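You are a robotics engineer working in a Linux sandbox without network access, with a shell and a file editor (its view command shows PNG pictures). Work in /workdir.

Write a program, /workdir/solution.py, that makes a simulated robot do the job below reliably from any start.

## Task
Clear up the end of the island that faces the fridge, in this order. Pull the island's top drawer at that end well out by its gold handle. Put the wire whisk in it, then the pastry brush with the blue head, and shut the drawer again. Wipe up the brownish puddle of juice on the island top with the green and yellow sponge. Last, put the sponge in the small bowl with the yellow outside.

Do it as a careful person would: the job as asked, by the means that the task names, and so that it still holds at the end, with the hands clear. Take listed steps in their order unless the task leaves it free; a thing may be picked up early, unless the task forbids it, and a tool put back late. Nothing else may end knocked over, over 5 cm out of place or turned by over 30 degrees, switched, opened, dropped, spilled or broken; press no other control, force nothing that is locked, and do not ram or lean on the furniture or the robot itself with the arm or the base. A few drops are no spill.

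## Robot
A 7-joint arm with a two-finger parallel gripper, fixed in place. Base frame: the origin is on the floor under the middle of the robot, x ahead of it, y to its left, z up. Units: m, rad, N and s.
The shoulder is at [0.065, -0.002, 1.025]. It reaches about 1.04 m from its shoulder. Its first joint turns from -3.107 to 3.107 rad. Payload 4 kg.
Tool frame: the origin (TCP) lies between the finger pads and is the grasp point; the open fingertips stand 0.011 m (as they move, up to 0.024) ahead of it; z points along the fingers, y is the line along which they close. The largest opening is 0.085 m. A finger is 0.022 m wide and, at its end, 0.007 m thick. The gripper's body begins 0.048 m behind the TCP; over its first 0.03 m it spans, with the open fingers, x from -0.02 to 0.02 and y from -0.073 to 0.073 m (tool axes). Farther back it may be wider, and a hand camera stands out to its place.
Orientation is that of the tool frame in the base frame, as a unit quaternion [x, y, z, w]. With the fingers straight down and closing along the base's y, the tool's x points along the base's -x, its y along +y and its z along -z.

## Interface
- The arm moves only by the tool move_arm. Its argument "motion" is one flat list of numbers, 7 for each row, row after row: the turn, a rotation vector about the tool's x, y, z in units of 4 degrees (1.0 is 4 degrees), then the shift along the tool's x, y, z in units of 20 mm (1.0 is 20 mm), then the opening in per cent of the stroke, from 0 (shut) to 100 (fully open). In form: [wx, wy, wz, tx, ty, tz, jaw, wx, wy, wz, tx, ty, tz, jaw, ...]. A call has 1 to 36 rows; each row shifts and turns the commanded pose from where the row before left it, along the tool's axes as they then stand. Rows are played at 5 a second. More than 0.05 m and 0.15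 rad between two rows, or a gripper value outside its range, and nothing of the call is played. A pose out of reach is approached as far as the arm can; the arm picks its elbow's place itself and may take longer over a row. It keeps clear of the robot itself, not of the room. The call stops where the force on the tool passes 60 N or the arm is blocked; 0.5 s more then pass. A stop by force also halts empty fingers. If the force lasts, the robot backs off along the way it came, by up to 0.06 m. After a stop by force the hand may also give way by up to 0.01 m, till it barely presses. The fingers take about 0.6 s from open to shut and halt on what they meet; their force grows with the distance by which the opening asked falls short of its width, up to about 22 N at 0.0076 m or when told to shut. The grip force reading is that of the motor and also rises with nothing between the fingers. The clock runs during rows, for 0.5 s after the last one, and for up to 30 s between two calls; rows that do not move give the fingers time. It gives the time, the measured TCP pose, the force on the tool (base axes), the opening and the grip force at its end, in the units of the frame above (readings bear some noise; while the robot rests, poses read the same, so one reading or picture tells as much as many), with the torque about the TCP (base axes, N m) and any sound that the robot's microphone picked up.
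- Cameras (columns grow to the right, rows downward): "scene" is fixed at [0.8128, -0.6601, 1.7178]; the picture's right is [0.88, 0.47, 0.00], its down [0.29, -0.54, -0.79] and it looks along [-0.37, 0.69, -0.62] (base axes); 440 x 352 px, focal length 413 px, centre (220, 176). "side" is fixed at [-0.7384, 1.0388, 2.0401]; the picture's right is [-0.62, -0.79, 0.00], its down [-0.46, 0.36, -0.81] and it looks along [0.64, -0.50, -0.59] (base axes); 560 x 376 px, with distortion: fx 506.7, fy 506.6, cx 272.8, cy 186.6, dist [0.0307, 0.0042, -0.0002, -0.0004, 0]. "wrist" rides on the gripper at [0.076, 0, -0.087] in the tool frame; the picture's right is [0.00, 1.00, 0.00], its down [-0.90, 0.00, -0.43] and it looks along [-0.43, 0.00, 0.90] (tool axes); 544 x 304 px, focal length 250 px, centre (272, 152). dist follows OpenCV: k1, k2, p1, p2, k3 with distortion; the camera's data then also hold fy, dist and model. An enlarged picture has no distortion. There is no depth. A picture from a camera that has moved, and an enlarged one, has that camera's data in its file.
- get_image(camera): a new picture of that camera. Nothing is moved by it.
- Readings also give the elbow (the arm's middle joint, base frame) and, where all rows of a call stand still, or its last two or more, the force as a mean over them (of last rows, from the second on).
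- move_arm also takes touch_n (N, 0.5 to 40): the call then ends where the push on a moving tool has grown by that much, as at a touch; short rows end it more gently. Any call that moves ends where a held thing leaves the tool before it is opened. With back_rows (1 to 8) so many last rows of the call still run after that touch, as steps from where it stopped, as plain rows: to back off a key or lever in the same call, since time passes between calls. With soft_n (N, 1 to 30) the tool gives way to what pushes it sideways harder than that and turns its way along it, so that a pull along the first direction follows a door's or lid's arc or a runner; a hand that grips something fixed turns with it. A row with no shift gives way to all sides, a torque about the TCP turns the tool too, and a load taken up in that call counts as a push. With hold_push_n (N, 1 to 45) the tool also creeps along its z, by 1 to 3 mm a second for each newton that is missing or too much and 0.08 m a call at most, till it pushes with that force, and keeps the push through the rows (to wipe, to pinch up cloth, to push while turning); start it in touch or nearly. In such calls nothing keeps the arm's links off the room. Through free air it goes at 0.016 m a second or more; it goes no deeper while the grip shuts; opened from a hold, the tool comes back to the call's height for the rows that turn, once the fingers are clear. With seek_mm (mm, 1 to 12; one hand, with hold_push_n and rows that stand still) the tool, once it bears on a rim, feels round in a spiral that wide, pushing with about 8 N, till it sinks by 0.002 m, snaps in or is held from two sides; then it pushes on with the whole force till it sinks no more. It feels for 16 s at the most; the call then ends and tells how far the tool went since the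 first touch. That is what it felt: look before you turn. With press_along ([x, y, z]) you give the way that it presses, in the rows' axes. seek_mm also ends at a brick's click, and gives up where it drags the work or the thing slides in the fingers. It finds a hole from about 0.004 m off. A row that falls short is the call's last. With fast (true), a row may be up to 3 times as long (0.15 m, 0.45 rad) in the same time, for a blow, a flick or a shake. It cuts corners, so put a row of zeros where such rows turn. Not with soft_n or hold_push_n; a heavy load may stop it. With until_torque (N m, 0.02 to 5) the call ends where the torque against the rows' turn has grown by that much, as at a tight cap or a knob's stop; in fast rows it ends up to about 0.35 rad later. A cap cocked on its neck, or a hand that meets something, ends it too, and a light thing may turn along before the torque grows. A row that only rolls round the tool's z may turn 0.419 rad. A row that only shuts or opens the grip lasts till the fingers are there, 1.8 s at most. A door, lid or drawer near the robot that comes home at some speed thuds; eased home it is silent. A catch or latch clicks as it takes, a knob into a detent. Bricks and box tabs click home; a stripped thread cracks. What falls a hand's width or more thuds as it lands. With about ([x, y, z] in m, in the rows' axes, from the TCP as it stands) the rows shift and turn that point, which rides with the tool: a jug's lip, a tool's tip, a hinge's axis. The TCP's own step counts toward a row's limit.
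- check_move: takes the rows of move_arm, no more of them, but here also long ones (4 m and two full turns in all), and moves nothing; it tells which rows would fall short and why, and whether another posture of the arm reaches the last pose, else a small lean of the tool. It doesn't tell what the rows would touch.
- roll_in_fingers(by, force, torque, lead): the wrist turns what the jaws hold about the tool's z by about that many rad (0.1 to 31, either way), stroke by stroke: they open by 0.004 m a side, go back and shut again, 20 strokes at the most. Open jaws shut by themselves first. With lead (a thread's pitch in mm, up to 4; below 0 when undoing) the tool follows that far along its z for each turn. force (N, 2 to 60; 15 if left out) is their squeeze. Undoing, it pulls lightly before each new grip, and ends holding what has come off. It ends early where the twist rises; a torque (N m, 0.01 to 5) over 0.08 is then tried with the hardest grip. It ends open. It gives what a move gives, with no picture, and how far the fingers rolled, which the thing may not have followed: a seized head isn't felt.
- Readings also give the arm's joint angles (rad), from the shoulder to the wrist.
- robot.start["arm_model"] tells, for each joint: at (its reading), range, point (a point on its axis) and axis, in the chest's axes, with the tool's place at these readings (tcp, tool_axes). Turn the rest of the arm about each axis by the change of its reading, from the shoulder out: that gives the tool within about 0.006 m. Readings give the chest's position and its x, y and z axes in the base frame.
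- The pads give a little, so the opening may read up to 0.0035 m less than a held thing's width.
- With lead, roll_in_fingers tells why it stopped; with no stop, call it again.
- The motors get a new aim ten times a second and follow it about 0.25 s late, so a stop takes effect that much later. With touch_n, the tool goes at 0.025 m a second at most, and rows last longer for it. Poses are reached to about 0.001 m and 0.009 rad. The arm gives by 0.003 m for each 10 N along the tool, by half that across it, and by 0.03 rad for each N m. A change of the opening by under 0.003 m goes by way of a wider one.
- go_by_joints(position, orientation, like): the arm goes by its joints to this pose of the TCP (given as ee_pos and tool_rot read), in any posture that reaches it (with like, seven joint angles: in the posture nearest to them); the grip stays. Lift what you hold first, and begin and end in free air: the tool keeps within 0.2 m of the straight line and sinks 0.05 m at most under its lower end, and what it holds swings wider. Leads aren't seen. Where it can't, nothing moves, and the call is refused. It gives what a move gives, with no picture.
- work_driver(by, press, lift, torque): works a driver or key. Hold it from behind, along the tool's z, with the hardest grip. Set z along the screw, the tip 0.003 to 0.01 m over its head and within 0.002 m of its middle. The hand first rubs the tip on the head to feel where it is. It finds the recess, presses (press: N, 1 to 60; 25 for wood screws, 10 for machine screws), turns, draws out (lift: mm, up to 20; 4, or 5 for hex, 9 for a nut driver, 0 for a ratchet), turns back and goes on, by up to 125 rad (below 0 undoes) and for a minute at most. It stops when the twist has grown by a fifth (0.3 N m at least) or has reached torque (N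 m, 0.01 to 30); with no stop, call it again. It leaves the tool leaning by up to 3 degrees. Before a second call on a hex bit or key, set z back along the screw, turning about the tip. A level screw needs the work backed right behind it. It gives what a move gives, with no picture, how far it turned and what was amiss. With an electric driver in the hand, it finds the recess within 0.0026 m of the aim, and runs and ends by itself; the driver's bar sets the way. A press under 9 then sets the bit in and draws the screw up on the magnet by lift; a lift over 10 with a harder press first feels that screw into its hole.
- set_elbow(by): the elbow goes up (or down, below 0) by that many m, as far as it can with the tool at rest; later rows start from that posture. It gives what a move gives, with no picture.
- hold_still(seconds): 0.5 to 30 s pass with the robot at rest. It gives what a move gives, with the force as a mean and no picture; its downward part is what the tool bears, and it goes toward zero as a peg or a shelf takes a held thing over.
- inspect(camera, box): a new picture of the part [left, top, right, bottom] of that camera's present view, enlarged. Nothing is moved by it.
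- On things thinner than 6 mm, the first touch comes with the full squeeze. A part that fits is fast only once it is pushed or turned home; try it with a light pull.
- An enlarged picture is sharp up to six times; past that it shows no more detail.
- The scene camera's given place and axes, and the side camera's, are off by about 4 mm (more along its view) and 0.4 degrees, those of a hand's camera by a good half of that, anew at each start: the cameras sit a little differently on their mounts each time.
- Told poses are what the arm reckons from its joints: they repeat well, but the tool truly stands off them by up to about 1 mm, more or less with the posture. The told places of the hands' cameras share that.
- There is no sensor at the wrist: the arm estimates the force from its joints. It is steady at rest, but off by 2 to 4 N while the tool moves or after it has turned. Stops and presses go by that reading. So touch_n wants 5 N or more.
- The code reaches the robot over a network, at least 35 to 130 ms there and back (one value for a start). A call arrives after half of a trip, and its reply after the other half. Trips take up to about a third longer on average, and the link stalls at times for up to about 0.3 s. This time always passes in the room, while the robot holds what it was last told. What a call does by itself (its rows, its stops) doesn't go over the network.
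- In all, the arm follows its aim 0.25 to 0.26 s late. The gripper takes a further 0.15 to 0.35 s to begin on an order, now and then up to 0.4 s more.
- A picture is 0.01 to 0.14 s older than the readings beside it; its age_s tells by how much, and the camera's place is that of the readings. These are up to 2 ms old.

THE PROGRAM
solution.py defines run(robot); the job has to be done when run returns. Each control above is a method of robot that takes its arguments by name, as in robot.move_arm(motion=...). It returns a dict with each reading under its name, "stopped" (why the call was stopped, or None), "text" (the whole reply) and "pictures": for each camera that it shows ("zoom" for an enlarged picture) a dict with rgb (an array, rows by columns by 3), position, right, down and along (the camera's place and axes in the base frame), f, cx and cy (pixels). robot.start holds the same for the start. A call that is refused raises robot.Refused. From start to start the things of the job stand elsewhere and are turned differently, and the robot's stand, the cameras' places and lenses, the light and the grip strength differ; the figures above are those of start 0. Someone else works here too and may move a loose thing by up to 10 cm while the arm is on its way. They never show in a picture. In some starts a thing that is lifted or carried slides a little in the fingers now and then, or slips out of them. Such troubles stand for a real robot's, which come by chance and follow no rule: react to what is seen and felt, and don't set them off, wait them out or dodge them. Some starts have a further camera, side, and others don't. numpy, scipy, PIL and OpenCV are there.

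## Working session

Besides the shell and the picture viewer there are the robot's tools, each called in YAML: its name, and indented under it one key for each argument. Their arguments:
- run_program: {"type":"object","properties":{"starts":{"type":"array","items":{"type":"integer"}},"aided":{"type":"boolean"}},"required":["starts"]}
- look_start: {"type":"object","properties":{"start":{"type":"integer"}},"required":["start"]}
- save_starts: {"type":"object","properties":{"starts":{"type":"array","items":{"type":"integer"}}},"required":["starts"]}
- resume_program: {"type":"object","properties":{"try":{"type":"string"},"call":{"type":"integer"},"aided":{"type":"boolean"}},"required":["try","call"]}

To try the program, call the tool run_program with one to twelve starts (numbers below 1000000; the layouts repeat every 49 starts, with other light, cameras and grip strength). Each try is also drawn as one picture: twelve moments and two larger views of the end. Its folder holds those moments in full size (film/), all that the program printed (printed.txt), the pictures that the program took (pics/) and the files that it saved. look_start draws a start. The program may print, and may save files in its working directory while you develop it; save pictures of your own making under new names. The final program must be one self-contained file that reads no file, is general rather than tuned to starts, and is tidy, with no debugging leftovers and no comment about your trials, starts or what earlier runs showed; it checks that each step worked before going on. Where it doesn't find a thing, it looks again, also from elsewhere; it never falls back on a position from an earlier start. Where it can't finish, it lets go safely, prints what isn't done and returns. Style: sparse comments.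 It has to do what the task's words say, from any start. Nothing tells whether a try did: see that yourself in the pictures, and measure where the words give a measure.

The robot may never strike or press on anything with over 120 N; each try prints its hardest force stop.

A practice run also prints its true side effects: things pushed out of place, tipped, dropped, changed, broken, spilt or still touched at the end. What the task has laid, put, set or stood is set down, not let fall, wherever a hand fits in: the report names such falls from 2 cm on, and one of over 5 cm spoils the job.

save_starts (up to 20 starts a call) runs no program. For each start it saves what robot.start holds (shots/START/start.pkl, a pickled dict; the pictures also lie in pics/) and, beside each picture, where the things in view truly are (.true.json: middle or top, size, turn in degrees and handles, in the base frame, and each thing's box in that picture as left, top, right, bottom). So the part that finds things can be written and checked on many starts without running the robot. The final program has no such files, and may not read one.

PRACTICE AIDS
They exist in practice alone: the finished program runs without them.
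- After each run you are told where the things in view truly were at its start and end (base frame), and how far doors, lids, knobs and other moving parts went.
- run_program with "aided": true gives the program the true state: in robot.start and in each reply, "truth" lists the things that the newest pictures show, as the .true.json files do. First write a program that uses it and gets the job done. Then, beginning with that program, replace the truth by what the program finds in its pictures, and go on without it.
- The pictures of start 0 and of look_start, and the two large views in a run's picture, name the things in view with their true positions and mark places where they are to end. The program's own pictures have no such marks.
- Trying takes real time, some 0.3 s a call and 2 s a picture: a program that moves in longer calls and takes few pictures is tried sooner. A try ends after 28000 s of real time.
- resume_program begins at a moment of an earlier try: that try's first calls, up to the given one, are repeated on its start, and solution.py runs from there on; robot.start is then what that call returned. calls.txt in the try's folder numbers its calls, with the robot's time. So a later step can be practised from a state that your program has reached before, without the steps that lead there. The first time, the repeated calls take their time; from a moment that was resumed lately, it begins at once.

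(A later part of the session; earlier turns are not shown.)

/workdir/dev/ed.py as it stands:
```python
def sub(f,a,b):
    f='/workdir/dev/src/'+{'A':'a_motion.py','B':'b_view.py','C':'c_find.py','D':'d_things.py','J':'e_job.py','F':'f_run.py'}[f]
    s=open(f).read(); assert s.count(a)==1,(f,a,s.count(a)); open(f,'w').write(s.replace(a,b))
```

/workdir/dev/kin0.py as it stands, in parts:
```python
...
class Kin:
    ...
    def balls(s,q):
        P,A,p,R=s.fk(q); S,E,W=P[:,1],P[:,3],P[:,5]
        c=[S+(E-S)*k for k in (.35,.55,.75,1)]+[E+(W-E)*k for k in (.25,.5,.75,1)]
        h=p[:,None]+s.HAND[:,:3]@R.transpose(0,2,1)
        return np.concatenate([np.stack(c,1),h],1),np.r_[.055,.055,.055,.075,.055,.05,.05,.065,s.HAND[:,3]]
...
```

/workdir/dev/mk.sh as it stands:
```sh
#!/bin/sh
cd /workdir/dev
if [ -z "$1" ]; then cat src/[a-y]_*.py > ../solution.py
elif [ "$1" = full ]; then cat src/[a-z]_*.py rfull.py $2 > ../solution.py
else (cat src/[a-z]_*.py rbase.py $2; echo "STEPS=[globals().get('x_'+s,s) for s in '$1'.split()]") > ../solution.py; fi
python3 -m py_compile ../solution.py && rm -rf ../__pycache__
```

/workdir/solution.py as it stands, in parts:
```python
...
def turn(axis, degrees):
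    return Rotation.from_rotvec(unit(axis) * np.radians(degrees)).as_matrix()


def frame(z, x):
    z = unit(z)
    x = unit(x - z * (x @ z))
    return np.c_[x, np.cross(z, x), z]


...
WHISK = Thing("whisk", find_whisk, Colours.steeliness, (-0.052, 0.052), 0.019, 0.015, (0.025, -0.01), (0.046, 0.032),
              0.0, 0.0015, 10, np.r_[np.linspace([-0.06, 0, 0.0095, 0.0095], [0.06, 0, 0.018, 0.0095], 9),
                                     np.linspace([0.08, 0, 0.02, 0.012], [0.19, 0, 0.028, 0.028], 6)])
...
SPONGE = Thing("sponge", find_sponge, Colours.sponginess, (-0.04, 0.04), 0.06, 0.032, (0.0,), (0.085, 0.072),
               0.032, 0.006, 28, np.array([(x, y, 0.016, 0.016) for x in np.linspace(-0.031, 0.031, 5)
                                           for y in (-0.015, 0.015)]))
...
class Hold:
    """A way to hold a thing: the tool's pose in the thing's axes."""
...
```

View /workdir/dev/v.png

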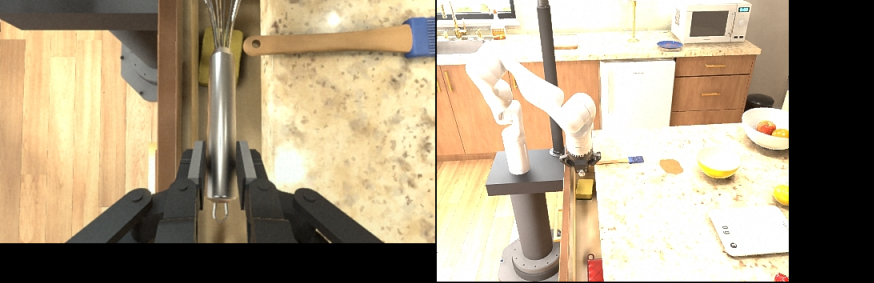

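run_program:
  starts: [1337,1338,1339]

```text
start 1337: the program ran to its end; ended at 290 s after 127 calls; force stops 0; side effects: none; picture: runs/085_start1337/film.png
truly, at the start (base frame, m): left top drawer middle [0.793, -0.08, 0.766], slid to 0.0 (shut 0.0, open 0.46); whisk middle [0.7, 0.318, 0.937], turned 45.0 degrees; pastry brush middle [0.643, -0.05, 0.916], turned 138.0 degrees; sponge middle [0.595, 0.122, 0.926]; cereal bowl middle [0.847, 0.204, 0.944], turned 76.0 degrees
truly, at the end (base frame, m): left top drawer middle [0.793, -0.08, 0.766], slid to 0.0 (shut 0.0, open 0.46); whisk middle [0.765, 0.106, 0.769], turned 135.0 degrees; pastry brush middle [0.649, -0.076, 0.748], turned 135.0 degrees; sponge middle [0.849, 0.207, 0.951]; cereal bowl middle [0.847, 0.204, 0.944], turned 76.0 degrees; apple middle [0.939, 0.463, 0.955], turned -45.0 degrees; serving bowl middle [0.969, 0.446, 0.96], turned -45.0 degrees; orange middle [1.007, 0.438, 0.956], turned -6.0 degrees; lemon middle [1.11, 0.121, 0.938], turned -45.0 degrees; water jug middle [1.145, 0.269, 1.015], turned -105.0 degrees
truly, parts that move: left top drawer slides from 0 (shut) to 460 (open) mm: 0 at the start, 0 to 397.5 on the way, 0 at the end; kitchen scale tare button slides from 0 (shut) to 2 (open) mm: -0 at the start, -0 to -0 on the way, -0 at the end; left pantry door turns from 0 (shut) to 95 (open) degrees: 0 at the start, 0 to 0 on the way, 0 at the end; right pantry door turns from 0 (shut) to 105 (open) degrees: 0 at the start, 0 to 0 on the way, 0 at the end
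All done.

start 1338: the program ran to its end; ended at 312 s after 146 calls; force stops 0; side effects: none; picture: runs/085_start1338/film.png
truly, at the start (base frame, m): left top drawer middle [0.418, 0.604, 0.766], slid to 0.0 (shut 0.0, open 0.46); whisk middle [0.07, 0.82, 0.937], turned 90.0 degrees; pastry brush middle [0.309, 0.501, 0.916], turned -27.0 degrees; sponge middle [0.033, 0.529, 0.926]; cereal bowl middle [0.276, 0.841, 0.944], turned -89.0 degrees
truly, at the end (base frame, m): left top drawer middle [0.418, 0.604, 0.766], slid to 0.0 (shut 0.0, open 0.46); whisk middle [0.267, 0.529, 0.769], turned 179.0 degrees; pastry brush middle [0.421, 0.505, 0.748], turned 0.0 degrees; sponge middle [0.278, 0.852, 0.953]; cereal bowl middle [0.276, 0.841, 0.944], turned -89.0 degrees; lemon middle [0.5, 0.97, 0.938], turned 0.0 degrees; apple middle [0.137, 1.091, 0.955], turned 0.0 degrees; serving bowl middle [0.17, 1.1, 0.96], turned 0.0 degrees; kitchen scale middle [0.62, 0.82, 0.919], turned 0.0 degrees
truly, parts that move: left top drawer slides from 0 (shut) to 460 (open) mm: 0 at the start, 0 to 182.5 on the way, 0 at the end; kitchen scale tare button slides from 0 (shut) to 2 (open) mm: -0 at the start, -0 to -0 on the way, -0 at the end; right pantry door turns from 0 (shut) to 105 (open) degrees: 0 at the start, 0 to 0 on the way, 0 at the end; left pantry door turns from 0 (shut) to 95 (open) degrees: 0 at the start, 0 to 0 on the way, 0 at the end
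Trying again: the brush slipped out.
All done.

start 1339: the program ran to its end; ended at 313 s after 139 calls; force stops 0; side effects: none; picture: runs/085_start1339/film.png
truly, at the start (base frame, m): left top drawer middle [0.568, 0.554, 0.766], slid to 0.0 (shut 0.0, open 0.46); whisk middle [0.18, 0.767, 0.937], turned -90.0 degrees; pastry brush middle [0.235, 0.473, 0.916], turned -178.0 degrees; sponge middle [0.486, 0.48, 0.926]; cereal bowl middle [0.356, 0.783, 0.944], turned -10.0 degrees
truly, at the end (base frame, m): left top drawer middle [0.568, 0.554, 0.766], slid to 0.0002 (shut 0.0, open 0.46); whisk middle [0.398, 0.669, 0.769], turned 0.0 degrees; pastry brush middle [0.469, 0.458, 0.748], turned 0.0 degrees; sponge middle [0.357, 0.788, 0.951]; cereal bowl middle [0.356, 0.783, 0.944], turned -10.0 degrees; apple middle [0.287, 1.041, 0.955], turned 0.0 degrees; serving bowl middle [0.32, 1.05, 0.96], turned 0.0 degrees; orange middle [0.353, 1.071, 0.956], turned 39.0 degrees
truly, parts that move: left top drawer slides from 0 (shut) to 460 (open) mm: 0 at the start, 0 to 399.6 on the way, 0.2 at the end; kitchen scale tare button slides from 0 (shut) to 2 (open) mm: -0 at the start, -0 to -0 on the way, -0 at the end; right pantry door turns from 0 (shut) to 105 (open) degrees: 0 at the start, 0 to 0 on the way, 0 at the end; left pantry door turns from 0 (shut) to 95 (open) degrees: 0 at the start, 0 to 0 on the way, 0 at the end
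All done.
```

```bash
cd /workdir/dev; python3 - <<'E'
from ed import sub
sub('D','''    opening: float
    cost: float = 0.0
''','''    opening: float
    by_end: bool
    cost: float = 0.0
''')
sub('D','''    def load(self):
        """The thing's balls in the tool frame."""
        return np.c_[(self.thing.balls[:, :3] - self.tcp) @ self.rot, self.thing.balls[:, 3]]
''','''    def load(self, sag=0):
        """The thing's balls in the tool frame, its head sunk by so many degrees."""
        return np.c_[(self.thing.balls[:, :3] - self.tcp) @ turn([0, 1, 0], -sag) @ self.rot, self.thing.balls[:, 3]]
''')
sub('D','rot, pitch, roll, opening)\n','rot, pitch, roll, opening, by_end)\n')
sub('J','''        for rise in (0, 0.016, 0.035, 0.075 if hold.thing is SPONGE else 0.055):
''','''        rises = (0, 0.016, 0.035, 0.075 if hold.thing is SPONGE else 0.055)
        if hold.by_end:
            load, rises = np.r_[load, hold.load(sag=12), hold.load(sag=24)], (*rises, 0.085, 0.115)
        for rise in rises:
''')
E
grep -n "Hold(" src/[a-y]*.py | cut -c1-60; ./mk.sh; awk 'length>120' ../solution.py | wc -l; python3 - <<'E'
from data import *
h=Hold(WHISK,np.array([-.03,0,.02]),np.eye(3),0,0,.04,True); print(h.load()[-1],h.load(24)[-1])
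E
cp ../solution.py final_v11.py; cp -r src src_v11; md5sum ../solution.py
```

```text
src/d_things.py:109:            hold = Hold(thing, point + r
0
[0.22  0.    0.008 0.028] [ 0.204  0.    -0.082  0.028]
43ea25ebdff3ac208e1dca1386a85335  ../solution.py
```

```bash
cd /workdir; md5sum solution.py dev/final_v11.py dev/final_v10.py; wc solution.py; ls; ls dev | head -100; diff dev/final_v10.py solution.py
```

```text
43ea25ebdff3ac208e1dca1386a85335  solution.py
43ea25ebdff3ac208e1dca1386a85335  dev/final_v11.py
c6be214042de7feb0cfdb7b09857c0ef  dev/final_v10.py
 1669  9964 85269 solution.py
dev
pics
runs
shots
solution.py
start0
cal.pkl
common.py
data.py
e1.py
e2.py
e3.py
e4.py
e5.py
e6.py
e7.py
e8.py
e9.py
ed.py
final_v10.py
final_v11.py
final_v5.py
final_v6.py
final_v7.py
final_v8.py
final_v9.py
inbowl.pkl
kin0.py
lg.sh
lib0.py
m_scene.png
m_side.png
m_wrist.png
mc.out
mc.py
mc2.py
mc3.py
mk.sh
mont.py
mos.py
p.out
pud.py
pud2.png
pv.py
r1.py
rbase.py
rfull.py
src
src_v1
src_v10
src_v11
src_v2
src_v3
src_v4
src_v5
src_v6
src_v7
src_v8
src_v9
t10.py
t11.py
t12.py
t13.py
t14.py
t15.py
t16.py
t17.py
t18.py
t19.py
t2.py
t20.py
t21.py
t22.py
t23.py
t24.py
t25.py
t26.py
t27.py
t28.py
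t29.py
t3.py
t30.py
t31.py
t32.py
t33.py
t34.py
t35.py
t36.py
t37.py
t38.py
t39.py
t4.py
t40.py
t41.py
t42.py
t43.py
t44.py
t45.py
t46.py
t47.py
t48.py
t49.py
t5.py
t50.py
t51.py
t6.py
928a929
>     by_end: bool
939,941c940,942
<     def load(self):
<         """The thing's balls in the tool frame."""
<         return np.c_[(self.thing.balls[:, :3] - self.tcp) @ self.rot, self.thing.balls[:, 3]]
---
>     def load(self, sag=0):
>         """The thing's balls in the tool frame, its head sunk by so many degrees."""
>         return np.c_[(self.thing.balls[:, :3] - self.tcp) @ turn([0, 1, 0], -sag) @ self.rot, self.thing.balls[:, 3]]
956c957
<             hold = Hold(thing, point + rot[:, 2] * (depth + thing.sole) / rot[2, 2], rot, pitch, roll, opening)
---
>             hold = Hold(thing, point + rot[:, 2] * (depth + thing.sole) / rot[2, 2], rot, pitch, roll, opening, by_end)
1401c1402,1405
<         for rise in (0, 0.016, 0.035, 0.075 if hold.thing is SPONGE else 0.055):
---
>         rises = (0, 0.016, 0.035, 0.075 if hold.thing is SPONGE else 0.055)
>         if hold.by_end:
>             load, rises = np.r_[load, hold.load(sag=12), hold.load(sag=24)], (*rises, 0.085, 0.115)
>         for rise in rises:
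```

run_program:
  starts: [1325,1333,1293,1276]

```text
start 1325: the program ran to its end; ended at 319 s after 128 calls; force stops 0; side effects: none; picture: runs/086_start1325/film.png
truly, at the start (base frame, m): left top drawer middle [0.468, 0.554, 0.766], slid to 0.0 (shut 0.0, open 0.46); whisk middle [0.136, 0.741, 0.937], turned 71.0 degrees; pastry brush middle [0.291, 0.414, 0.916], turned 92.0 degrees; sponge middle [0.154, 0.508, 0.926]; cereal bowl middle [0.392, 0.76, 0.944], turned -173.0 degrees
truly, at the end (base frame, m): left top drawer middle [0.468, 0.554, 0.766], slid to 0.0 (shut 0.0, open 0.46); whisk middle [0.425, 0.524, 0.769], turned 74.0 degrees; pastry brush middle [0.388, 0.489, 0.764], turned 103.0 degrees; sponge middle [0.393, 0.761, 0.951]; cereal bowl middle [0.392, 0.76, 0.944], turned -173.0 degrees; lemon middle [0.55, 0.92, 0.938], turned 0.0 degrees; kitchen scale middle [0.67, 0.77, 0.919], turned 0.0 degrees; water jug middle [0.47, 1.05, 1.015], turned -60.0 degrees; kitchen scale tare button middle [0.725, 0.684, 0.929], slid to -0.0 (shut 0.0, open 0.002); serving bowl middle [0.22, 1.05, 0.96], turned 0.0 degrees; apple middle [0.187, 1.041, 0.955], turned 0.0 degrees
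truly, parts that move: left top drawer slides from 0 (shut) to 460 (open) mm: 0 at the start, 0 to 132.5 on the way, 0 at the end; kitchen scale tare button slides from 0 (shut) to 2 (open) mm: -0 at the start, -0 to -0 on the way, -0 at the end; right pantry door turns from 0 (shut) to 105 (open) degrees: 0 at the start, 0 to 0 on the way, 0 at the end; left pantry door turns from 0 (shut) to 95 (open) degrees: 0 at the start, 0 to 0 on the way, 0 at the end; dial turns from 0 (shut) to 355 (open) degrees: 0 at the start, 0 to 0 on the way, 0 at the end
All done.

start 1333: the program ran to its end; ended at 363 s after 168 calls; force stops 0; side effects: none; picture: runs/086_start1333/film.png
truly, at the start (base frame, m): left top drawer middle [0.368, 0.554, 0.766], slid to 0.0 (shut 0.0, open 0.46); whisk middle [0.003, 0.696, 0.937], turned 74.0 degrees; pastry brush middle [0.149, 0.457, 0.916], turned -178.0 degrees; sponge middle [0.025, 0.386, 0.926]; cereal bowl middle [0.18, 0.785, 0.944], turned -107.0 degrees
truly, at the end (base frame, m): left top drawer middle [0.368, 0.554, 0.766], slid to -0.0 (shut 0.0, open 0.46); whisk middle [0.404, 0.541, 0.767], turned 76.0 degrees; pastry brush middle [0.287, 0.502, 0.748], turned 98.0 degrees; sponge middle [0.179, 0.786, 0.95]; cereal bowl middle [0.18, 0.785, 0.944], turned -107.0 degrees; apple middle [0.087, 1.041, 0.955], turned 0.0 degrees; serving bowl middle [0.12, 1.05, 0.96], turned 0.0 degrees; lemon middle [0.45, 0.92, 0.938], turned 0.0 degrees; orange middle [0.153, 1.071, 0.956], turned 39.0 degrees; water jug middle [0.37, 1.05, 1.015], turned -60.0 degrees
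truly, parts that move: left top drawer slides from 0 (shut) to 460 (open) mm: 0 at the start, 0 to 132.5 on the way, -0 at the end; kitchen scale tare button slides from 0 (shut) to 2 (open) mm: -0 at the start, -0 to -0 on the way, -0 at the end; right pantry door turns from 0 (shut) to 105 (open) degrees: 0 at the start, 0 to 0 on the way, 0 at the end; left pantry door turns from 0 (shut) to 95 (open) degrees: 0 at the start, 0 to 0 on the way, 0 at the end
All done.

start 1293: the program ran to its end; ended at 339 s after 152 calls; force stops 0; side effects: none; picture: runs/086_start1293/film.png
truly, at the start (base frame, m): left top drawer middle [0.468, 0.554, 0.766], slid to 0.0 (shut 0.0, open 0.46); whisk middle [0.12, 0.77, 0.937], turned 90.0 degrees; pastry brush middle [0.132, 0.402, 0.916], turned 48.0 degrees; sponge middle [0.17, 0.56, 0.926]; cereal bowl middle [0.347, 0.792, 0.944], turned -116.0 degrees
truly, at the end (base frame, m): left top drawer middle [0.468, 0.554, 0.766], slid to 0.0 (shut 0.0, open 0.46); whisk middle [0.358, 0.532, 0.769], turned 86.0 degrees; pastry brush middle [0.275, 0.495, 0.748], turned 76.0 degrees; sponge middle [0.35, 0.796, 0.951]; cereal bowl middle [0.347, 0.792, 0.944], turned -116.0 degrees; lemon middle [0.55, 0.92, 0.938], turned 0.0 degrees; serving bowl middle [0.22, 1.05, 0.96], turned 0.0 degrees; apple middle [0.187, 1.041, 0.955], turned 0.0 degrees; water jug middle [0.47, 1.05, 1.015], turned -60.0 degrees; orange middle [0.253, 1.071, 0.956], turned 39.0 degrees; kitchen scale middle [0.67, 0.77, 0.919], turned 0.0 degrees
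truly, parts that move: left top drawer slides from 0 (shut) to 460 (open) mm: 0 at the start, 0 to 132.5 on the way, 0 at the end; kitchen scale tare button slides from 0 (shut) to 2 (open) mm: -0 at the start, -0 to -0 on the way, -0 at the end; right pantry door turns from 0 (shut) to 105 (open) degrees: 0 at the start, 0 to 0 on the way, 0 at the end; left pantry door turns from 0 (shut) to 95 (open) degrees: 0 at the start, 0 to 0 on the way, 0 at the end
Trying again: the arm finds no way there.
All done.

start 1276: the program ran to its end; ended at 310 s after 127 calls; force stops 0; side effects: none; picture: runs/086_start1276/film.png
truly, at the start (base frame, m): left top drawer middle [0.468, 0.554, 0.766], slid to 0.0 (shut 0.0, open 0.46); whisk middle [0.136, 0.741, 0.937], turned 71.0 degrees; pastry brush middle [0.291, 0.414, 0.916], turned 92.0 degrees; sponge middle [0.154, 0.508, 0.926]; cereal bowl middle [0.392, 0.76, 0.944], turned -173.0 degrees
truly, at the end (base frame, m): left top drawer middle [0.468, 0.554, 0.766], slid to 0.0 (shut 0.0, open 0.46); whisk middle [0.478, 0.524, 0.769], turned 68.0 degrees; pastry brush middle [0.4, 0.488, 0.748], turned 94.0 degrees; sponge middle [0.393, 0.762, 0.951]; cereal bowl middle [0.392, 0.76, 0.944], turned -173.0 degrees; lemon middle [0.55, 0.92, 0.938], turned 0.0 degrees; kitchen scale middle [0.67, 0.77, 0.919], turned 0.0 degrees; water jug middle [0.47, 1.05, 1.015], turned -60.0 degrees; kitchen scale tare button middle [0.725, 0.684, 0.929], slid to -0.0 (shut 0.0, open 0.002); serving bowl middle [0.22, 1.05, 0.96], turned 0.0 degrees; apple middle [0.187, 1.041, 0.955], turned 0.0 degrees
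truly, parts that move: left top drawer slides from 0 (shut) to 460 (open) mm: 0 at the start, 0 to 132.5 on the way, 0 at the end; kitchen scale tare button slides from 0 (shut) to 2 (open) mm: -0 at the start, -0 to -0 on the way, -0 at the end; right pantry door turns from 0 (shut) to 105 (open) degrees: 0 at the start, 0 to 0 on the way, 0 at the end; left pantry door turns from 0 (shut) to 95 (open) degrees: 0 at the start, 0 to 0 on the way, 0 at the end; dial turns from 0 (shut) to 355 (open) degrees: 0 at the start, 0 to 0 on the way, 0 at the end
All done.
```

run_program:
  starts: [1340,1341,1342,1343,1344,1345,1346,1347,1348,1349,1350,1351]

```text
start 1340: the program ran to its end; ended at 200 s after 90 calls; force stops 0; side effects: none; picture: runs/087_start1340/film.png
truly, at the start (base frame, m): left top drawer middle [0.652, 0.132, 0.766], slid to 0.0 (shut 0.0, open 0.46); whisk middle [0.518, 0.514, 0.937], turned -136.0 degrees; pastry brush middle [0.347, 0.197, 0.916], turned -28.0 degrees; sponge middle [0.334, 0.369, 0.926]; cereal bowl middle [0.722, 0.405, 0.944], turned 94.0 degrees
truly, at the end (base frame, m): left top drawer middle [0.652, 0.132, 0.766], slid to 0.0 (shut 0.0, open 0.46); whisk middle [0.518, 0.514, 0.937], turned -136.0 degrees; pastry brush middle [0.347, 0.197, 0.916], turned -28.0 degrees; sponge middle [0.723, 0.405, 0.95]; cereal bowl middle [0.722, 0.405, 0.944], turned 94.0 degrees; lemon middle [0.969, 0.333, 0.938], turned -45.0 degrees; apple middle [0.797, 0.675, 0.955], turned -45.0 degrees; serving bowl middle [0.827, 0.658, 0.96], turned -45.0 degrees; orange middle [0.865, 0.65, 0.956], turned -6.0 degrees; water jug middle [1.004, 0.481, 1.015], turned -105.0 degrees; kitchen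 scale middle [0.947, 0.142, 0.919], turned -45.0 degrees
truly, parts that move: left top drawer slides from 0 (shut) to 460 (open) mm: 0 at the start, 0 to 97 on the way, 0 at the end; kitchen scale tare button slides from 0 (shut) to 2 (open) mm: -0 at the start, -0 to -0 on the way, -0 at the end; right pantry door turns from 0 (shut) to 105 (open) degrees: 0 at the start, 0 to 0 on the way, 0 at the end; left pantry door turns from 0 (shut) to 95 (open) degrees: 0 at the start, 0 to 0 on the way, 0 at the end
Not done: pulling the drawer well out and putting the whisk and the brush in (it meets the robot's pedestal after 0.10 m, too little for the hand)

start 1341: the program ran to its end; ended at 195 s after 91 calls; force stops 0; side effects: none; picture: runs/087_start1341/film.png
truly, at the start (base frame, m): left top drawer middle [0.418, 0.504, 0.766], slid to 0.0 (shut 0.0, open 0.46); whisk middle [0.099, 0.693, 0.936], turned 0.0 degrees; pastry brush middle [0.257, 0.346, 0.916], turned 130.0 degrees; sponge middle [0.092, 0.488, 0.926]; cereal bowl middle [0.342, 0.733, 0.944], turned -177.0 degrees
truly, at the end (base frame, m): left top drawer middle [0.418, 0.504, 0.766], slid to 0.0 (shut 0.0, open 0.46); whisk middle [0.099, 0.693, 0.936], turned 0.0 degrees; pastry brush middle [0.257, 0.346, 0.916], turned 130.0 degrees; sponge middle [0.345, 0.737, 0.951]; cereal bowl middle [0.342, 0.733, 0.944], turned -177.0 degrees; lemon middle [0.5, 0.87, 0.938], turned 0.0 degrees; kitchen scale middle [0.62, 0.72, 0.919], turned 0.0 degrees; water jug middle [0.42, 1.0, 1.015], turned -60.0 degrees; kitchen scale tare button middle [0.675, 0.634, 0.929], slid to -0.0 (shut 0.0, open 0.002); serving bowl middle [0.17, 1.0, 0.96], turned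 0.0 degrees; apple middle [0.137, 0.991, 0.955], turned 0.0 degrees; orange middle [0.203, 1.021, 0.956], turned 39.0 degrees
truly, parts that move: left top drawer slides from 0 (shut) to 460 (open) mm: 0 at the start, 0 to 82.5 on the way, 0 at the end; kitchen scale tare button slides from 0 (shut) to 2 (open) mm: -0 at the start, -0 to -0 on the way, -0 at the end; right pantry door turns from 0 (shut) to 105 (open) degrees: 0 at the start, 0 to 0 on the way, 0 at the end; left pantry door turns from 0 (shut) to 95 (open) degrees: 0 at the start, 0 to 0 on the way, 0 at the end; dial turns from 0 (shut) to 355 (open) degrees: 0 at the start, 0 to 0 on the way, 0 at the end
Not done: pulling the drawer well out and putting the whisk and the brush in (it meets the robot's pedestal after 0.08 m, too little for the hand)

start 1342: the program ran to its end; ended at 364 s after 149 calls; force stops 0; side effects: pastry brush was let fall 2 cm into its place; picture: runs/087_start1342/film.png
truly, at the start (base frame, m): left top drawer middle [0.468, 0.554, 0.766], slid to 0.0 (shut 0.0, open 0.46); whisk middle [0.12, 0.77, 0.937], turned 90.0 degrees; pastry brush middle [0.132, 0.402, 0.916], turned 48.0 degrees; sponge middle [0.17, 0.56, 0.926]; cereal bowl middle [0.347, 0.792, 0.944], turned -116.0 degrees
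truly, at the end (base frame, m): whisk middle [0.491, 0.532, 0.769], turned 86.0 degrees; pastry brush middle [0.412, 0.494, 0.748], turned 77.0 degrees; sponge middle [0.349, 0.795, 0.951]; cereal bowl middle [0.347, 0.792, 0.944], turned -116.0 degrees; lemon middle [0.55, 0.92, 0.938], turned 0.0 degrees; serving bowl middle [0.22, 1.05, 0.96], turned 0.0 degrees; apple middle [0.187, 1.041, 0.955], turned 0.0 degrees; water jug middle [0.47, 1.05, 1.015], turned -60.0 degrees; orange middle [0.253, 1.071, 0.956], turned 39.0 degrees; kitchen scale middle [0.67, 0.77, 0.919], turned 0.0 degrees
truly, parts that move: left top drawer slides from 0 (shut) to 460 (open) mm: 0 at the start, 0 to 132.5 on the way, 0 at the end; kitchen scale tare button slides from 0 (shut) to 2 (open) mm: -0 at the start, -0 to -0 on the way, -0 at the end; left pantry door turns from 0 (shut) to 95 (open) degrees: 0 at the start, 0 to 0 on the way, 0 at the end; right pantry door turns from 0 (shut) to 105 (open) degrees: 0 at the start, 0 to 0 on the way, 0 at the end
Trying again: the arm finds no way there.
All done.

start 1343: the program ran to its end; ended at 191 s after 91 calls; force stops 0; side effects: none; picture: runs/087_start1343/film.png
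truly, at the start (base frame, m): left top drawer middle [0.518, 0.504, 0.766], slid to 0.0 (shut 0.0, open 0.46); whisk middle [0.149, 0.702, 0.937], turned 94.0 degrees; pastry brush middle [0.318, 0.322, 0.916], turned 179.0 degrees; sponge middle [0.186, 0.484, 0.926]; cereal bowl middle [0.383, 0.737, 0.944], turned -162.0 degrees
truly, at the end (base frame, m): left top drawer middle [0.518, 0.504, 0.766], slid to 0.0 (shut 0.0, open 0.46); whisk middle [0.149, 0.702, 0.937], turned 94.0 degrees; pastry brush middle [0.318, 0.322, 0.916], turned 179.0 degrees; sponge middle [0.383, 0.739, 0.95]; cereal bowl middle [0.383, 0.737, 0.944], turned -162.0 degrees; lemon middle [0.6, 0.87, 0.938], turned 0.0 degrees; apple middle [0.237, 0.991, 0.955], turned 0.0 degrees; serving bowl middle [0.27, 1.0, 0.96], turned 0.0 degrees; orange middle [0.303, 1.021, 0.956], turned 39.0 degrees; water jug middle [0.52, 1.0, 1.015], turned -60.0 degrees; kitchen scale middle [0.72, 0.72, 0.919], turned 0.0 degrees
truly, parts that move: left top drawer slides from 0 (shut) to 460 (open) mm: 0 at the start, 0 to 82.5 on the way, 0 at the end; kitchen scale tare button slides from 0 (shut) to 2 (open) mm: -0 at the start, -0 to -0 on the way, -0 at the end; right pantry door turns from 0 (shut) to 105 (open) degrees: 0 at the start, 0 to 0 on the way, 0 at the end; left pantry door turns from 0 (shut) to 95 (open) degrees: 0 at the start, 0 to 0 on the way, 0 at the end; dial turns from 0 (shut) to 355 (open) degrees: 0 at the start, 0 to 0 on the way, 0 at the end
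Not done: pulling the drawer well out and putting the whisk and the brush in (it meets the robot's pedestal after 0.08 m, too little for the hand)

start 1344: the program ran to its end; ended at 286 s after 124 calls; force stops 0; side effects: none; picture: runs/087_start1344/film.png
truly, at the start (base frame, m): left top drawer middle [0.793, 0.062, 0.766], slid to 0.0 (shut 0.0, open 0.46); whisk middle [0.677, 0.456, 0.937], turned -118.0 degrees; pastry brush middle [0.527, 0.224, 0.916], turned 70.0 degrees; sponge middle [0.65, 0.113, 0.926]; cereal bowl middle [0.843, 0.356, 0.944], turned 116.0 degrees
truly, at the end (base frame, m): left top drawer middle [0.793, 0.062, 0.766], slid to 0.0 (shut 0.0, open 0.46); whisk middle [0.663, 0.174, 0.769], turned -46.0 degrees; pastry brush middle [0.623, 0.094, 0.748], turned 135.0 degrees; sponge middle [0.845, 0.357, 0.95]; cereal bowl middle [0.843, 0.356, 0.944], turned 116.0 degrees; apple middle [0.939, 0.604, 0.955], turned -45.0 degrees; serving bowl middle [0.969, 0.587, 0.96], turned -45.0 degrees; orange middle [1.007, 0.579, 0.956], turned -6.0 degrees; lemon middle [1.11, 0.262, 0.938], turned -45.0 degrees; water jug middle [1.145, 0.411, 1.015], turned -105.0 degrees
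truly, parts that move: left top drawer slides from 0 (shut) to 460 (open) mm: 0 at the start, 0 to 297.1 on the way, 0 at the end; kitchen scale tare button slides from 0 (shut) to 2 (open) mm: -0 at the start, -0 to -0 on the way, -0 at the end; left pantry door turns from 0 (shut) to 95 (open) degrees: 0 at the start, 0 to 0 on the way, 0 at the end; right pantry door turns from 0 (shut) to 105 (open) degrees: 0 at the start, 0 to 0 on the way, 0 at the end
All done.

start 1345: the program ran to its end; ended at 348 s after 161 calls; force stops 0; side effects: none; picture: runs/087_start1345/film.png
truly, at the start (base frame, m): left top drawer middle [0.722, 0.203, 0.766], slid to 0.0 (shut 0.0, open 0.46); whisk middle [0.633, 0.589, 0.937], turned -144.0 degrees; pastry brush middle [0.384, 0.294, 0.916], turned 146.0 degrees; sponge middle [0.449, 0.455, 0.926]; cereal bowl middle [0.802, 0.432, 0.944], turned 142.0 degrees
truly, at the end (base frame, m): left top drawer middle [0.722, 0.203, 0.766], slid to 0.0 (shut 0.0, open 0.46); whisk middle [0.611, 0.279, 0.763], turned -46.0 degrees; pastry brush middle [0.534, 0.263, 0.748], turned 135.0 degrees; sponge middle [0.805, 0.432, 0.951]; cereal bowl middle [0.802, 0.432, 0.944], turned 142.0 degrees; lemon middle [1.039, 0.403, 0.938], turned -45.0 degrees; kitchen scale middle [1.018, 0.213, 0.919], turned -45.0 degrees; water jug middle [1.075, 0.552, 1.015], turned -105.0 degrees; serving bowl middle [0.898, 0.729, 0.96], turned -45.0 degrees; apple middle [0.868, 0.746, 0.955], turned -45.0 degrees; orange middle [0.936, 0.721, 0.956], turned -6.0 degrees; kitchen scale tare button middle [0.996, 0.113, 0.929], slid to -0.0 (shut 0.0, open 0.002)
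truly, parts that move: left top drawer slides from 0 (shut) to 460 (open) mm: 0 at the start, 0 to 197 on the way, 0 at the end; kitchen scale tare button slides from 0 (shut) to 2 (open) mm: -0 at the start, -0 to -0 on the way, -0 at the end; right pantry door turns from 0 (shut) to 105 (open) degrees: 0 at the start, 0 to 0 on the way, 0 at the end; left pantry door turns from 0 (shut) to 95 (open) degrees: 0 at the start, 0 to 0 on the way, 0 at the end; dial turns from 0 (shut) to 355 (open) degrees: 0 at the start, 0 to 0 on the way, 0 at the end
Trying again: the brush slipped out.
All done.

start 1346: the program ran to its end; ended at 297 s after 129 calls; force stops 0; side effects: none; picture: runs/087_start1346/film.png
truly, at the start (base frame, m): left top drawer middle [0.722, -0.08, 0.766], slid to 0.0 (shut 0.0, open 0.46); whisk middle [0.616, 0.32, 0.937], turned -161.0 degrees; pastry brush middle [0.399, 0.031, 0.916], turned 137.0 degrees; sponge middle [0.537, 0.069, 0.926]; cereal bowl middle [0.78, 0.168, 0.944], turned -111.0 degrees
truly, at the end (base frame, m): left top drawer middle [0.722, -0.08, 0.766], slid to 0.0 (shut 0.0, open 0.46); whisk middle [0.558, -0.008, 0.769], turned -43.0 degrees; pastry brush middle [0.662, -0.148, 0.748], turned -44.0 degrees; sponge middle [0.781, 0.17, 0.95]; cereal bowl middle [0.78, 0.168, 0.944], turned -111.0 degrees; apple middle [0.868, 0.463, 0.955], turned -45.0 degrees; lemon middle [1.039, 0.121, 0.938], turned -45.0 degrees; serving bowl middle [0.898, 0.446, 0.96], turned -45.0 degrees; orange middle [0.936, 0.438, 0.956], turned -6.0 degrees; water jug middle [1.075, 0.269, 1.015], turned -105.0 degrees
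truly, parts that move: left top drawer slides from 0 (shut) to 460 (open) mm: 0 at the start, 0 to 197.2 on the way, 0 at the end; kitchen scale tare button slides from 0 (shut) to 2 (open) mm: -0 at the start, -0 to -0 on the way, -0 at the end; left pantry door turns from 0 (shut) to 95 (open) degrees: 0 at the start, 0 to 0 on the way, 0 at the end; right pantry door turns from 0 (shut) to 105 (open) degrees: 0 at the start, 0 to 0 on the way, 0 at the end
All done.

start 1347: the program ran to its end; ended at 332 s after 142 calls; force stops 0; side effects: none; picture: runs/087_start1347/film.png
truly, at the start (base frame, m): left top drawer middle [0.668, 0.554, 0.766], slid to 0.0 (shut 0.0, open 0.46); whisk middle [0.342, 0.778, 0.937], turned 45.0 degrees; pastry brush middle [0.524, 0.379, 0.916], turned 166.0 degrees; sponge middle [0.296, 0.482, 0.926]; cereal bowl middle [0.599, 0.759, 0.944], turned 13.0 degrees
truly, at the end (base frame, m): left top drawer middle [0.668, 0.554, 0.766], slid to 0.0001 (shut 0.0, open 0.46); whisk middle [0.569, 0.645, 0.769], turned -1.0 degrees; pastry brush middle [0.491, 0.456, 0.748], turned -180.0 degrees; sponge middle [0.603, 0.765, 0.952]; cereal bowl middle [0.599, 0.759, 0.944], turned 13.0 degrees; lemon middle [0.75, 0.92, 0.938], turned 0.0 degrees; kitchen scale middle [0.87, 0.77, 0.919], turned 0.0 degrees
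truly, parts that move: left top drawer slides from 0 (shut) to 460 (open) mm: 0 at the start, 0 to 396.2 on the way, 0.1 at the end; left pantry door turns from 0 (shut) to 95 (open) degrees: 0 at the start, 0 to 0 on the way, 0 at the end; right pantry door turns from 0 (shut) to 105 (open) degrees: 0 at the start, 0 to 0 on the way, 0 at the end; kitchen scale tare button slides from 0 (shut) to 2 (open) mm: -0 at the start, -0 to -0 on the way, -0 at the end; dial turns from 0 (shut) to 355 (open) degrees: 0 at the start, 0 to 0 on the way, 0 at the end
All done.

start 1348: the program ran to its end; ended at 188 s after 86 calls; force stops 0; side effects: none; picture: runs/087_start1348/film.png
truly, at the start (base frame, m): left top drawer middle [0.652, 0.132, 0.766], slid to 0.0 (shut 0.0, open 0.46); whisk middle [0.586, 0.49, 0.937], turned 55.0 degrees; pastry brush middle [0.478, 0.142, 0.916], turned 130.0 degrees; sponge middle [0.288, 0.25, 0.926]; cereal bowl middle [0.725, 0.391, 0.944], turned 119.0 degrees
truly, at the end (base frame, m): left top drawer middle [0.652, 0.132, 0.766], slid to 0.0 (shut 0.0, open 0.46); whisk middle [0.586, 0.49, 0.937], turned 55.0 degrees; pastry brush middle [0.478, 0.142, 0.916], turned 130.0 degrees; sponge middle [0.726, 0.391, 0.95]; cereal bowl middle [0.725, 0.391, 0.944], turned 119.0 degrees; lemon middle [0.969, 0.333, 0.938], turned -45.0 degrees; serving bowl middle [0.827, 0.658, 0.96], turned -45.0 degrees; apple middle [0.797, 0.675, 0.955], turned -45.0 degrees; water jug middle [1.004, 0.481, 1.015], turned -105.0 degrees; orange middle [0.865, 0.65, 0.956], turned -6.0 degrees; kitchen scale middle [0.947, 0.142, 0.919], turned -45.0 degrees
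truly, parts that move: left top drawer slides from 0 (shut) to 460 (open) mm: 0 at the start, 0 to 97 on the way, 0 at the end; kitchen scale tare button slides from 0 (shut) to 2 (open) mm: -0 at the start, -0 to -0 on the way, -0 at the end; right pantry door turns from 0 (shut) to 105 (open) degrees: 0 at the start, 0 to 0 on the way, 0 at the end; left pantry door turns from 0 (shut) to 95 (open) degrees: 0 at the start, 0 to 0 on the way, 0 at the end
Not done: pulling the drawer well out and putting the whisk and the brush in (it meets the robot's pedestal after 0.10 m, too little for the hand)

start 1349: the program ran to its end; ended at 329 s after 141 calls; force stops 0; side effects: none; picture: runs/087_start1349/film.png
truly, at the start (base frame, m): left top drawer middle [0.568, 0.454, 0.766], slid to 0.0 (shut 0.0, open 0.46); whisk middle [0.22, 0.67, 0.937], turned 90.0 degrees; pastry brush middle [0.376, 0.319, 0.916], turned 125.0 degrees; sponge middle [0.229, 0.301, 0.926]; cereal bowl middle [0.402, 0.704, 0.944], turned -155.0 degrees
truly, at the end (base frame, m): left top drawer middle [0.568, 0.454, 0.766], slid to 0.0 (shut 0.0, open 0.46); whisk middle [0.452, 0.572, 0.769], turned 179.0 degrees; pastry brush middle [0.466, 0.357, 0.748], turned -1.0 degrees; sponge middle [0.402, 0.707, 0.951]; cereal bowl middle [0.402, 0.704, 0.944], turned -155.0 degrees; apple middle [0.287, 0.941, 0.955], turned 0.0 degrees; serving bowl middle [0.32, 0.95, 0.96], turned 0.0 degrees; orange middle [0.353, 0.971, 0.956], turned 39.0 degrees; lemon middle [0.65, 0.82, 0.938], turned 0.0 degrees; water jug middle [0.57, 0.95, 1.015], turned -60.0 degrees
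truly, parts that move: left top drawer slides from 0 (shut) to 460 (open) mm: 0 at the start, 0 to 400.1 on the way, 0 at the end; left pantry door turns from 0 (shut) to 95 (open) degrees: 0 at the start, 0 to 0 on the way, 0 at the end; right pantry door turns from 0 (shut) to 105 (open) degrees: 0 at the start, 0 to 0 on the way, 0 at the end; kitchen scale tare button slides from 0 (shut) to 2 (open) mm: -0 at the start, -0 to -0 on the way, -0 at the end
All done.

start 1350: the program ran to its end; ended at 185 s after 84 calls; force stops 0; side effects: none; picture: runs/087_start1350/film.png
truly, at the start (base frame, m): left top drawer middle [0.652, 0.132, 0.766], slid to 0.0 (shut 0.0, open 0.46); whisk middle [0.569, 0.509, 0.936], turned -69.0 degrees; pastry brush middle [0.379, 0.245, 0.916], turned -76.0 degrees; sponge middle [0.432, 0.417, 0.926]; cereal bowl middle [0.778, 0.369, 0.944], turned 56.0 degrees
truly, at the end (base frame, m): left top drawer middle [0.652, 0.132, 0.766], slid to 0.0 (shut 0.0, open 0.46); whisk middle [0.569, 0.509, 0.936], turned -69.0 degrees; pastry brush middle [0.432, 0.192, 0.916], turned -75.0 degrees; sponge middle [0.779, 0.369, 0.95]; cereal bowl middle [0.778, 0.369, 0.944], turned 56.0 degrees; lemon middle [0.969, 0.333, 0.938], turned -45.0 degrees; water jug middle [1.004, 0.481, 1.015], turned -105.0 degrees; kitchen scale middle [0.947, 0.142, 0.919], turned -45.0 degrees; serving bowl middle [0.827, 0.658, 0.96], turned -45.0 degrees; apple middle [0.797, 0.675, 0.955], turned -45.0 degrees; orange middle [0.865, 0.65, 0.956], turned -6.0 degrees; kitchen scale tare button middle [0.926, 0.042, 0.929], slid to -0.0 (shut 0.0, open 0.002)
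truly, parts that move: left top drawer slides from 0 (shut) to 460 (open) mm: 0 at the start, 0 to 97 on the way, 0 at the end; kitchen scale tare button slides from 0 (shut) to 2 (open) mm: -0 at the start, -0 to -0 on the way, -0 at the end; left pantry door turns from 0 (shut) to 95 (open) degrees: 0 at the start, 0 to 0 on the way, 0 at the end; right pantry door turns from 0 (shut) to 105 (open) degrees: 0 at the start, 0 to 0 on the way, 0 at the end; dial turns from 0 (shut) to 355 (open) degrees: 0 at the start, 0 to 0 on the way, 0 at the end
Not done: pulling the drawer well out and putting the whisk and the brush in (it meets the robot's pedestal after 0.10 m, too little for the hand)

start 1351: the program ran to its end; ended at 307 s after 134 calls; force stops 0; side effects: none; picture: runs/087_start1351/film.png
truly, at the start (base frame, m): left top drawer middle [0.722, -0.08, 0.766], slid to 0.0 (shut 0.0, open 0.46); whisk middle [0.683, 0.3, 0.937], turned -58.0 degrees; pastry brush middle [0.434, -0.013, 0.916], turned -26.0 degrees; sponge middle [0.466, 0.139, 0.926]; cereal bowl middle [0.872, 0.058, 0.944], turned -42.0 degrees
truly, at the end (base frame, m): left top drawer middle [0.722, -0.08, 0.766], slid to 0.0 (shut 0.0, open 0.46); whisk middle [0.641, -0.072, 0.769], turned -48.0 degrees; pastry brush middle [0.563, -0.049, 0.748], turned -45.0 degrees; sponge middle [0.876, 0.059, 0.951]; cereal bowl middle [0.872, 0.058, 0.944], turned -42.0 degrees; lemon middle [1.039, 0.121, 0.938], turned -45.0 degrees; kitchen scale middle [1.018, -0.07, 0.919], turned -45.0 degrees; kitchen scale tare button middle [0.996, -0.17, 0.929], slid to -0.0 (shut 0.0, open 0.002); water jug middle [1.075, 0.269, 1.015], turned -105.0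 degrees
truly, parts that move: left top drawer slides from 0 (shut) to 460 (open) mm: 0 at the start, 0 to 197.2 on the way, 0 at the end; kitchen scale tare button slides from 0 (shut) to 2 (open) mm: -0 at the start, -0 to -0 on the way, -0 at the end; left pantry door turns from 0 (shut) to 95 (open) degrees: 0 at the start, 0 to 0 on the way, 0 at the end; right pantry door turns from 0 (shut) to 105 (open) degrees: 0 at the start, 0 to 0 on the way, 0 at the end; dial turns from 0 (shut) to 355 (open) degrees: 0 at the start, 0 to 0 on the way, 0 at the end
All done.
```

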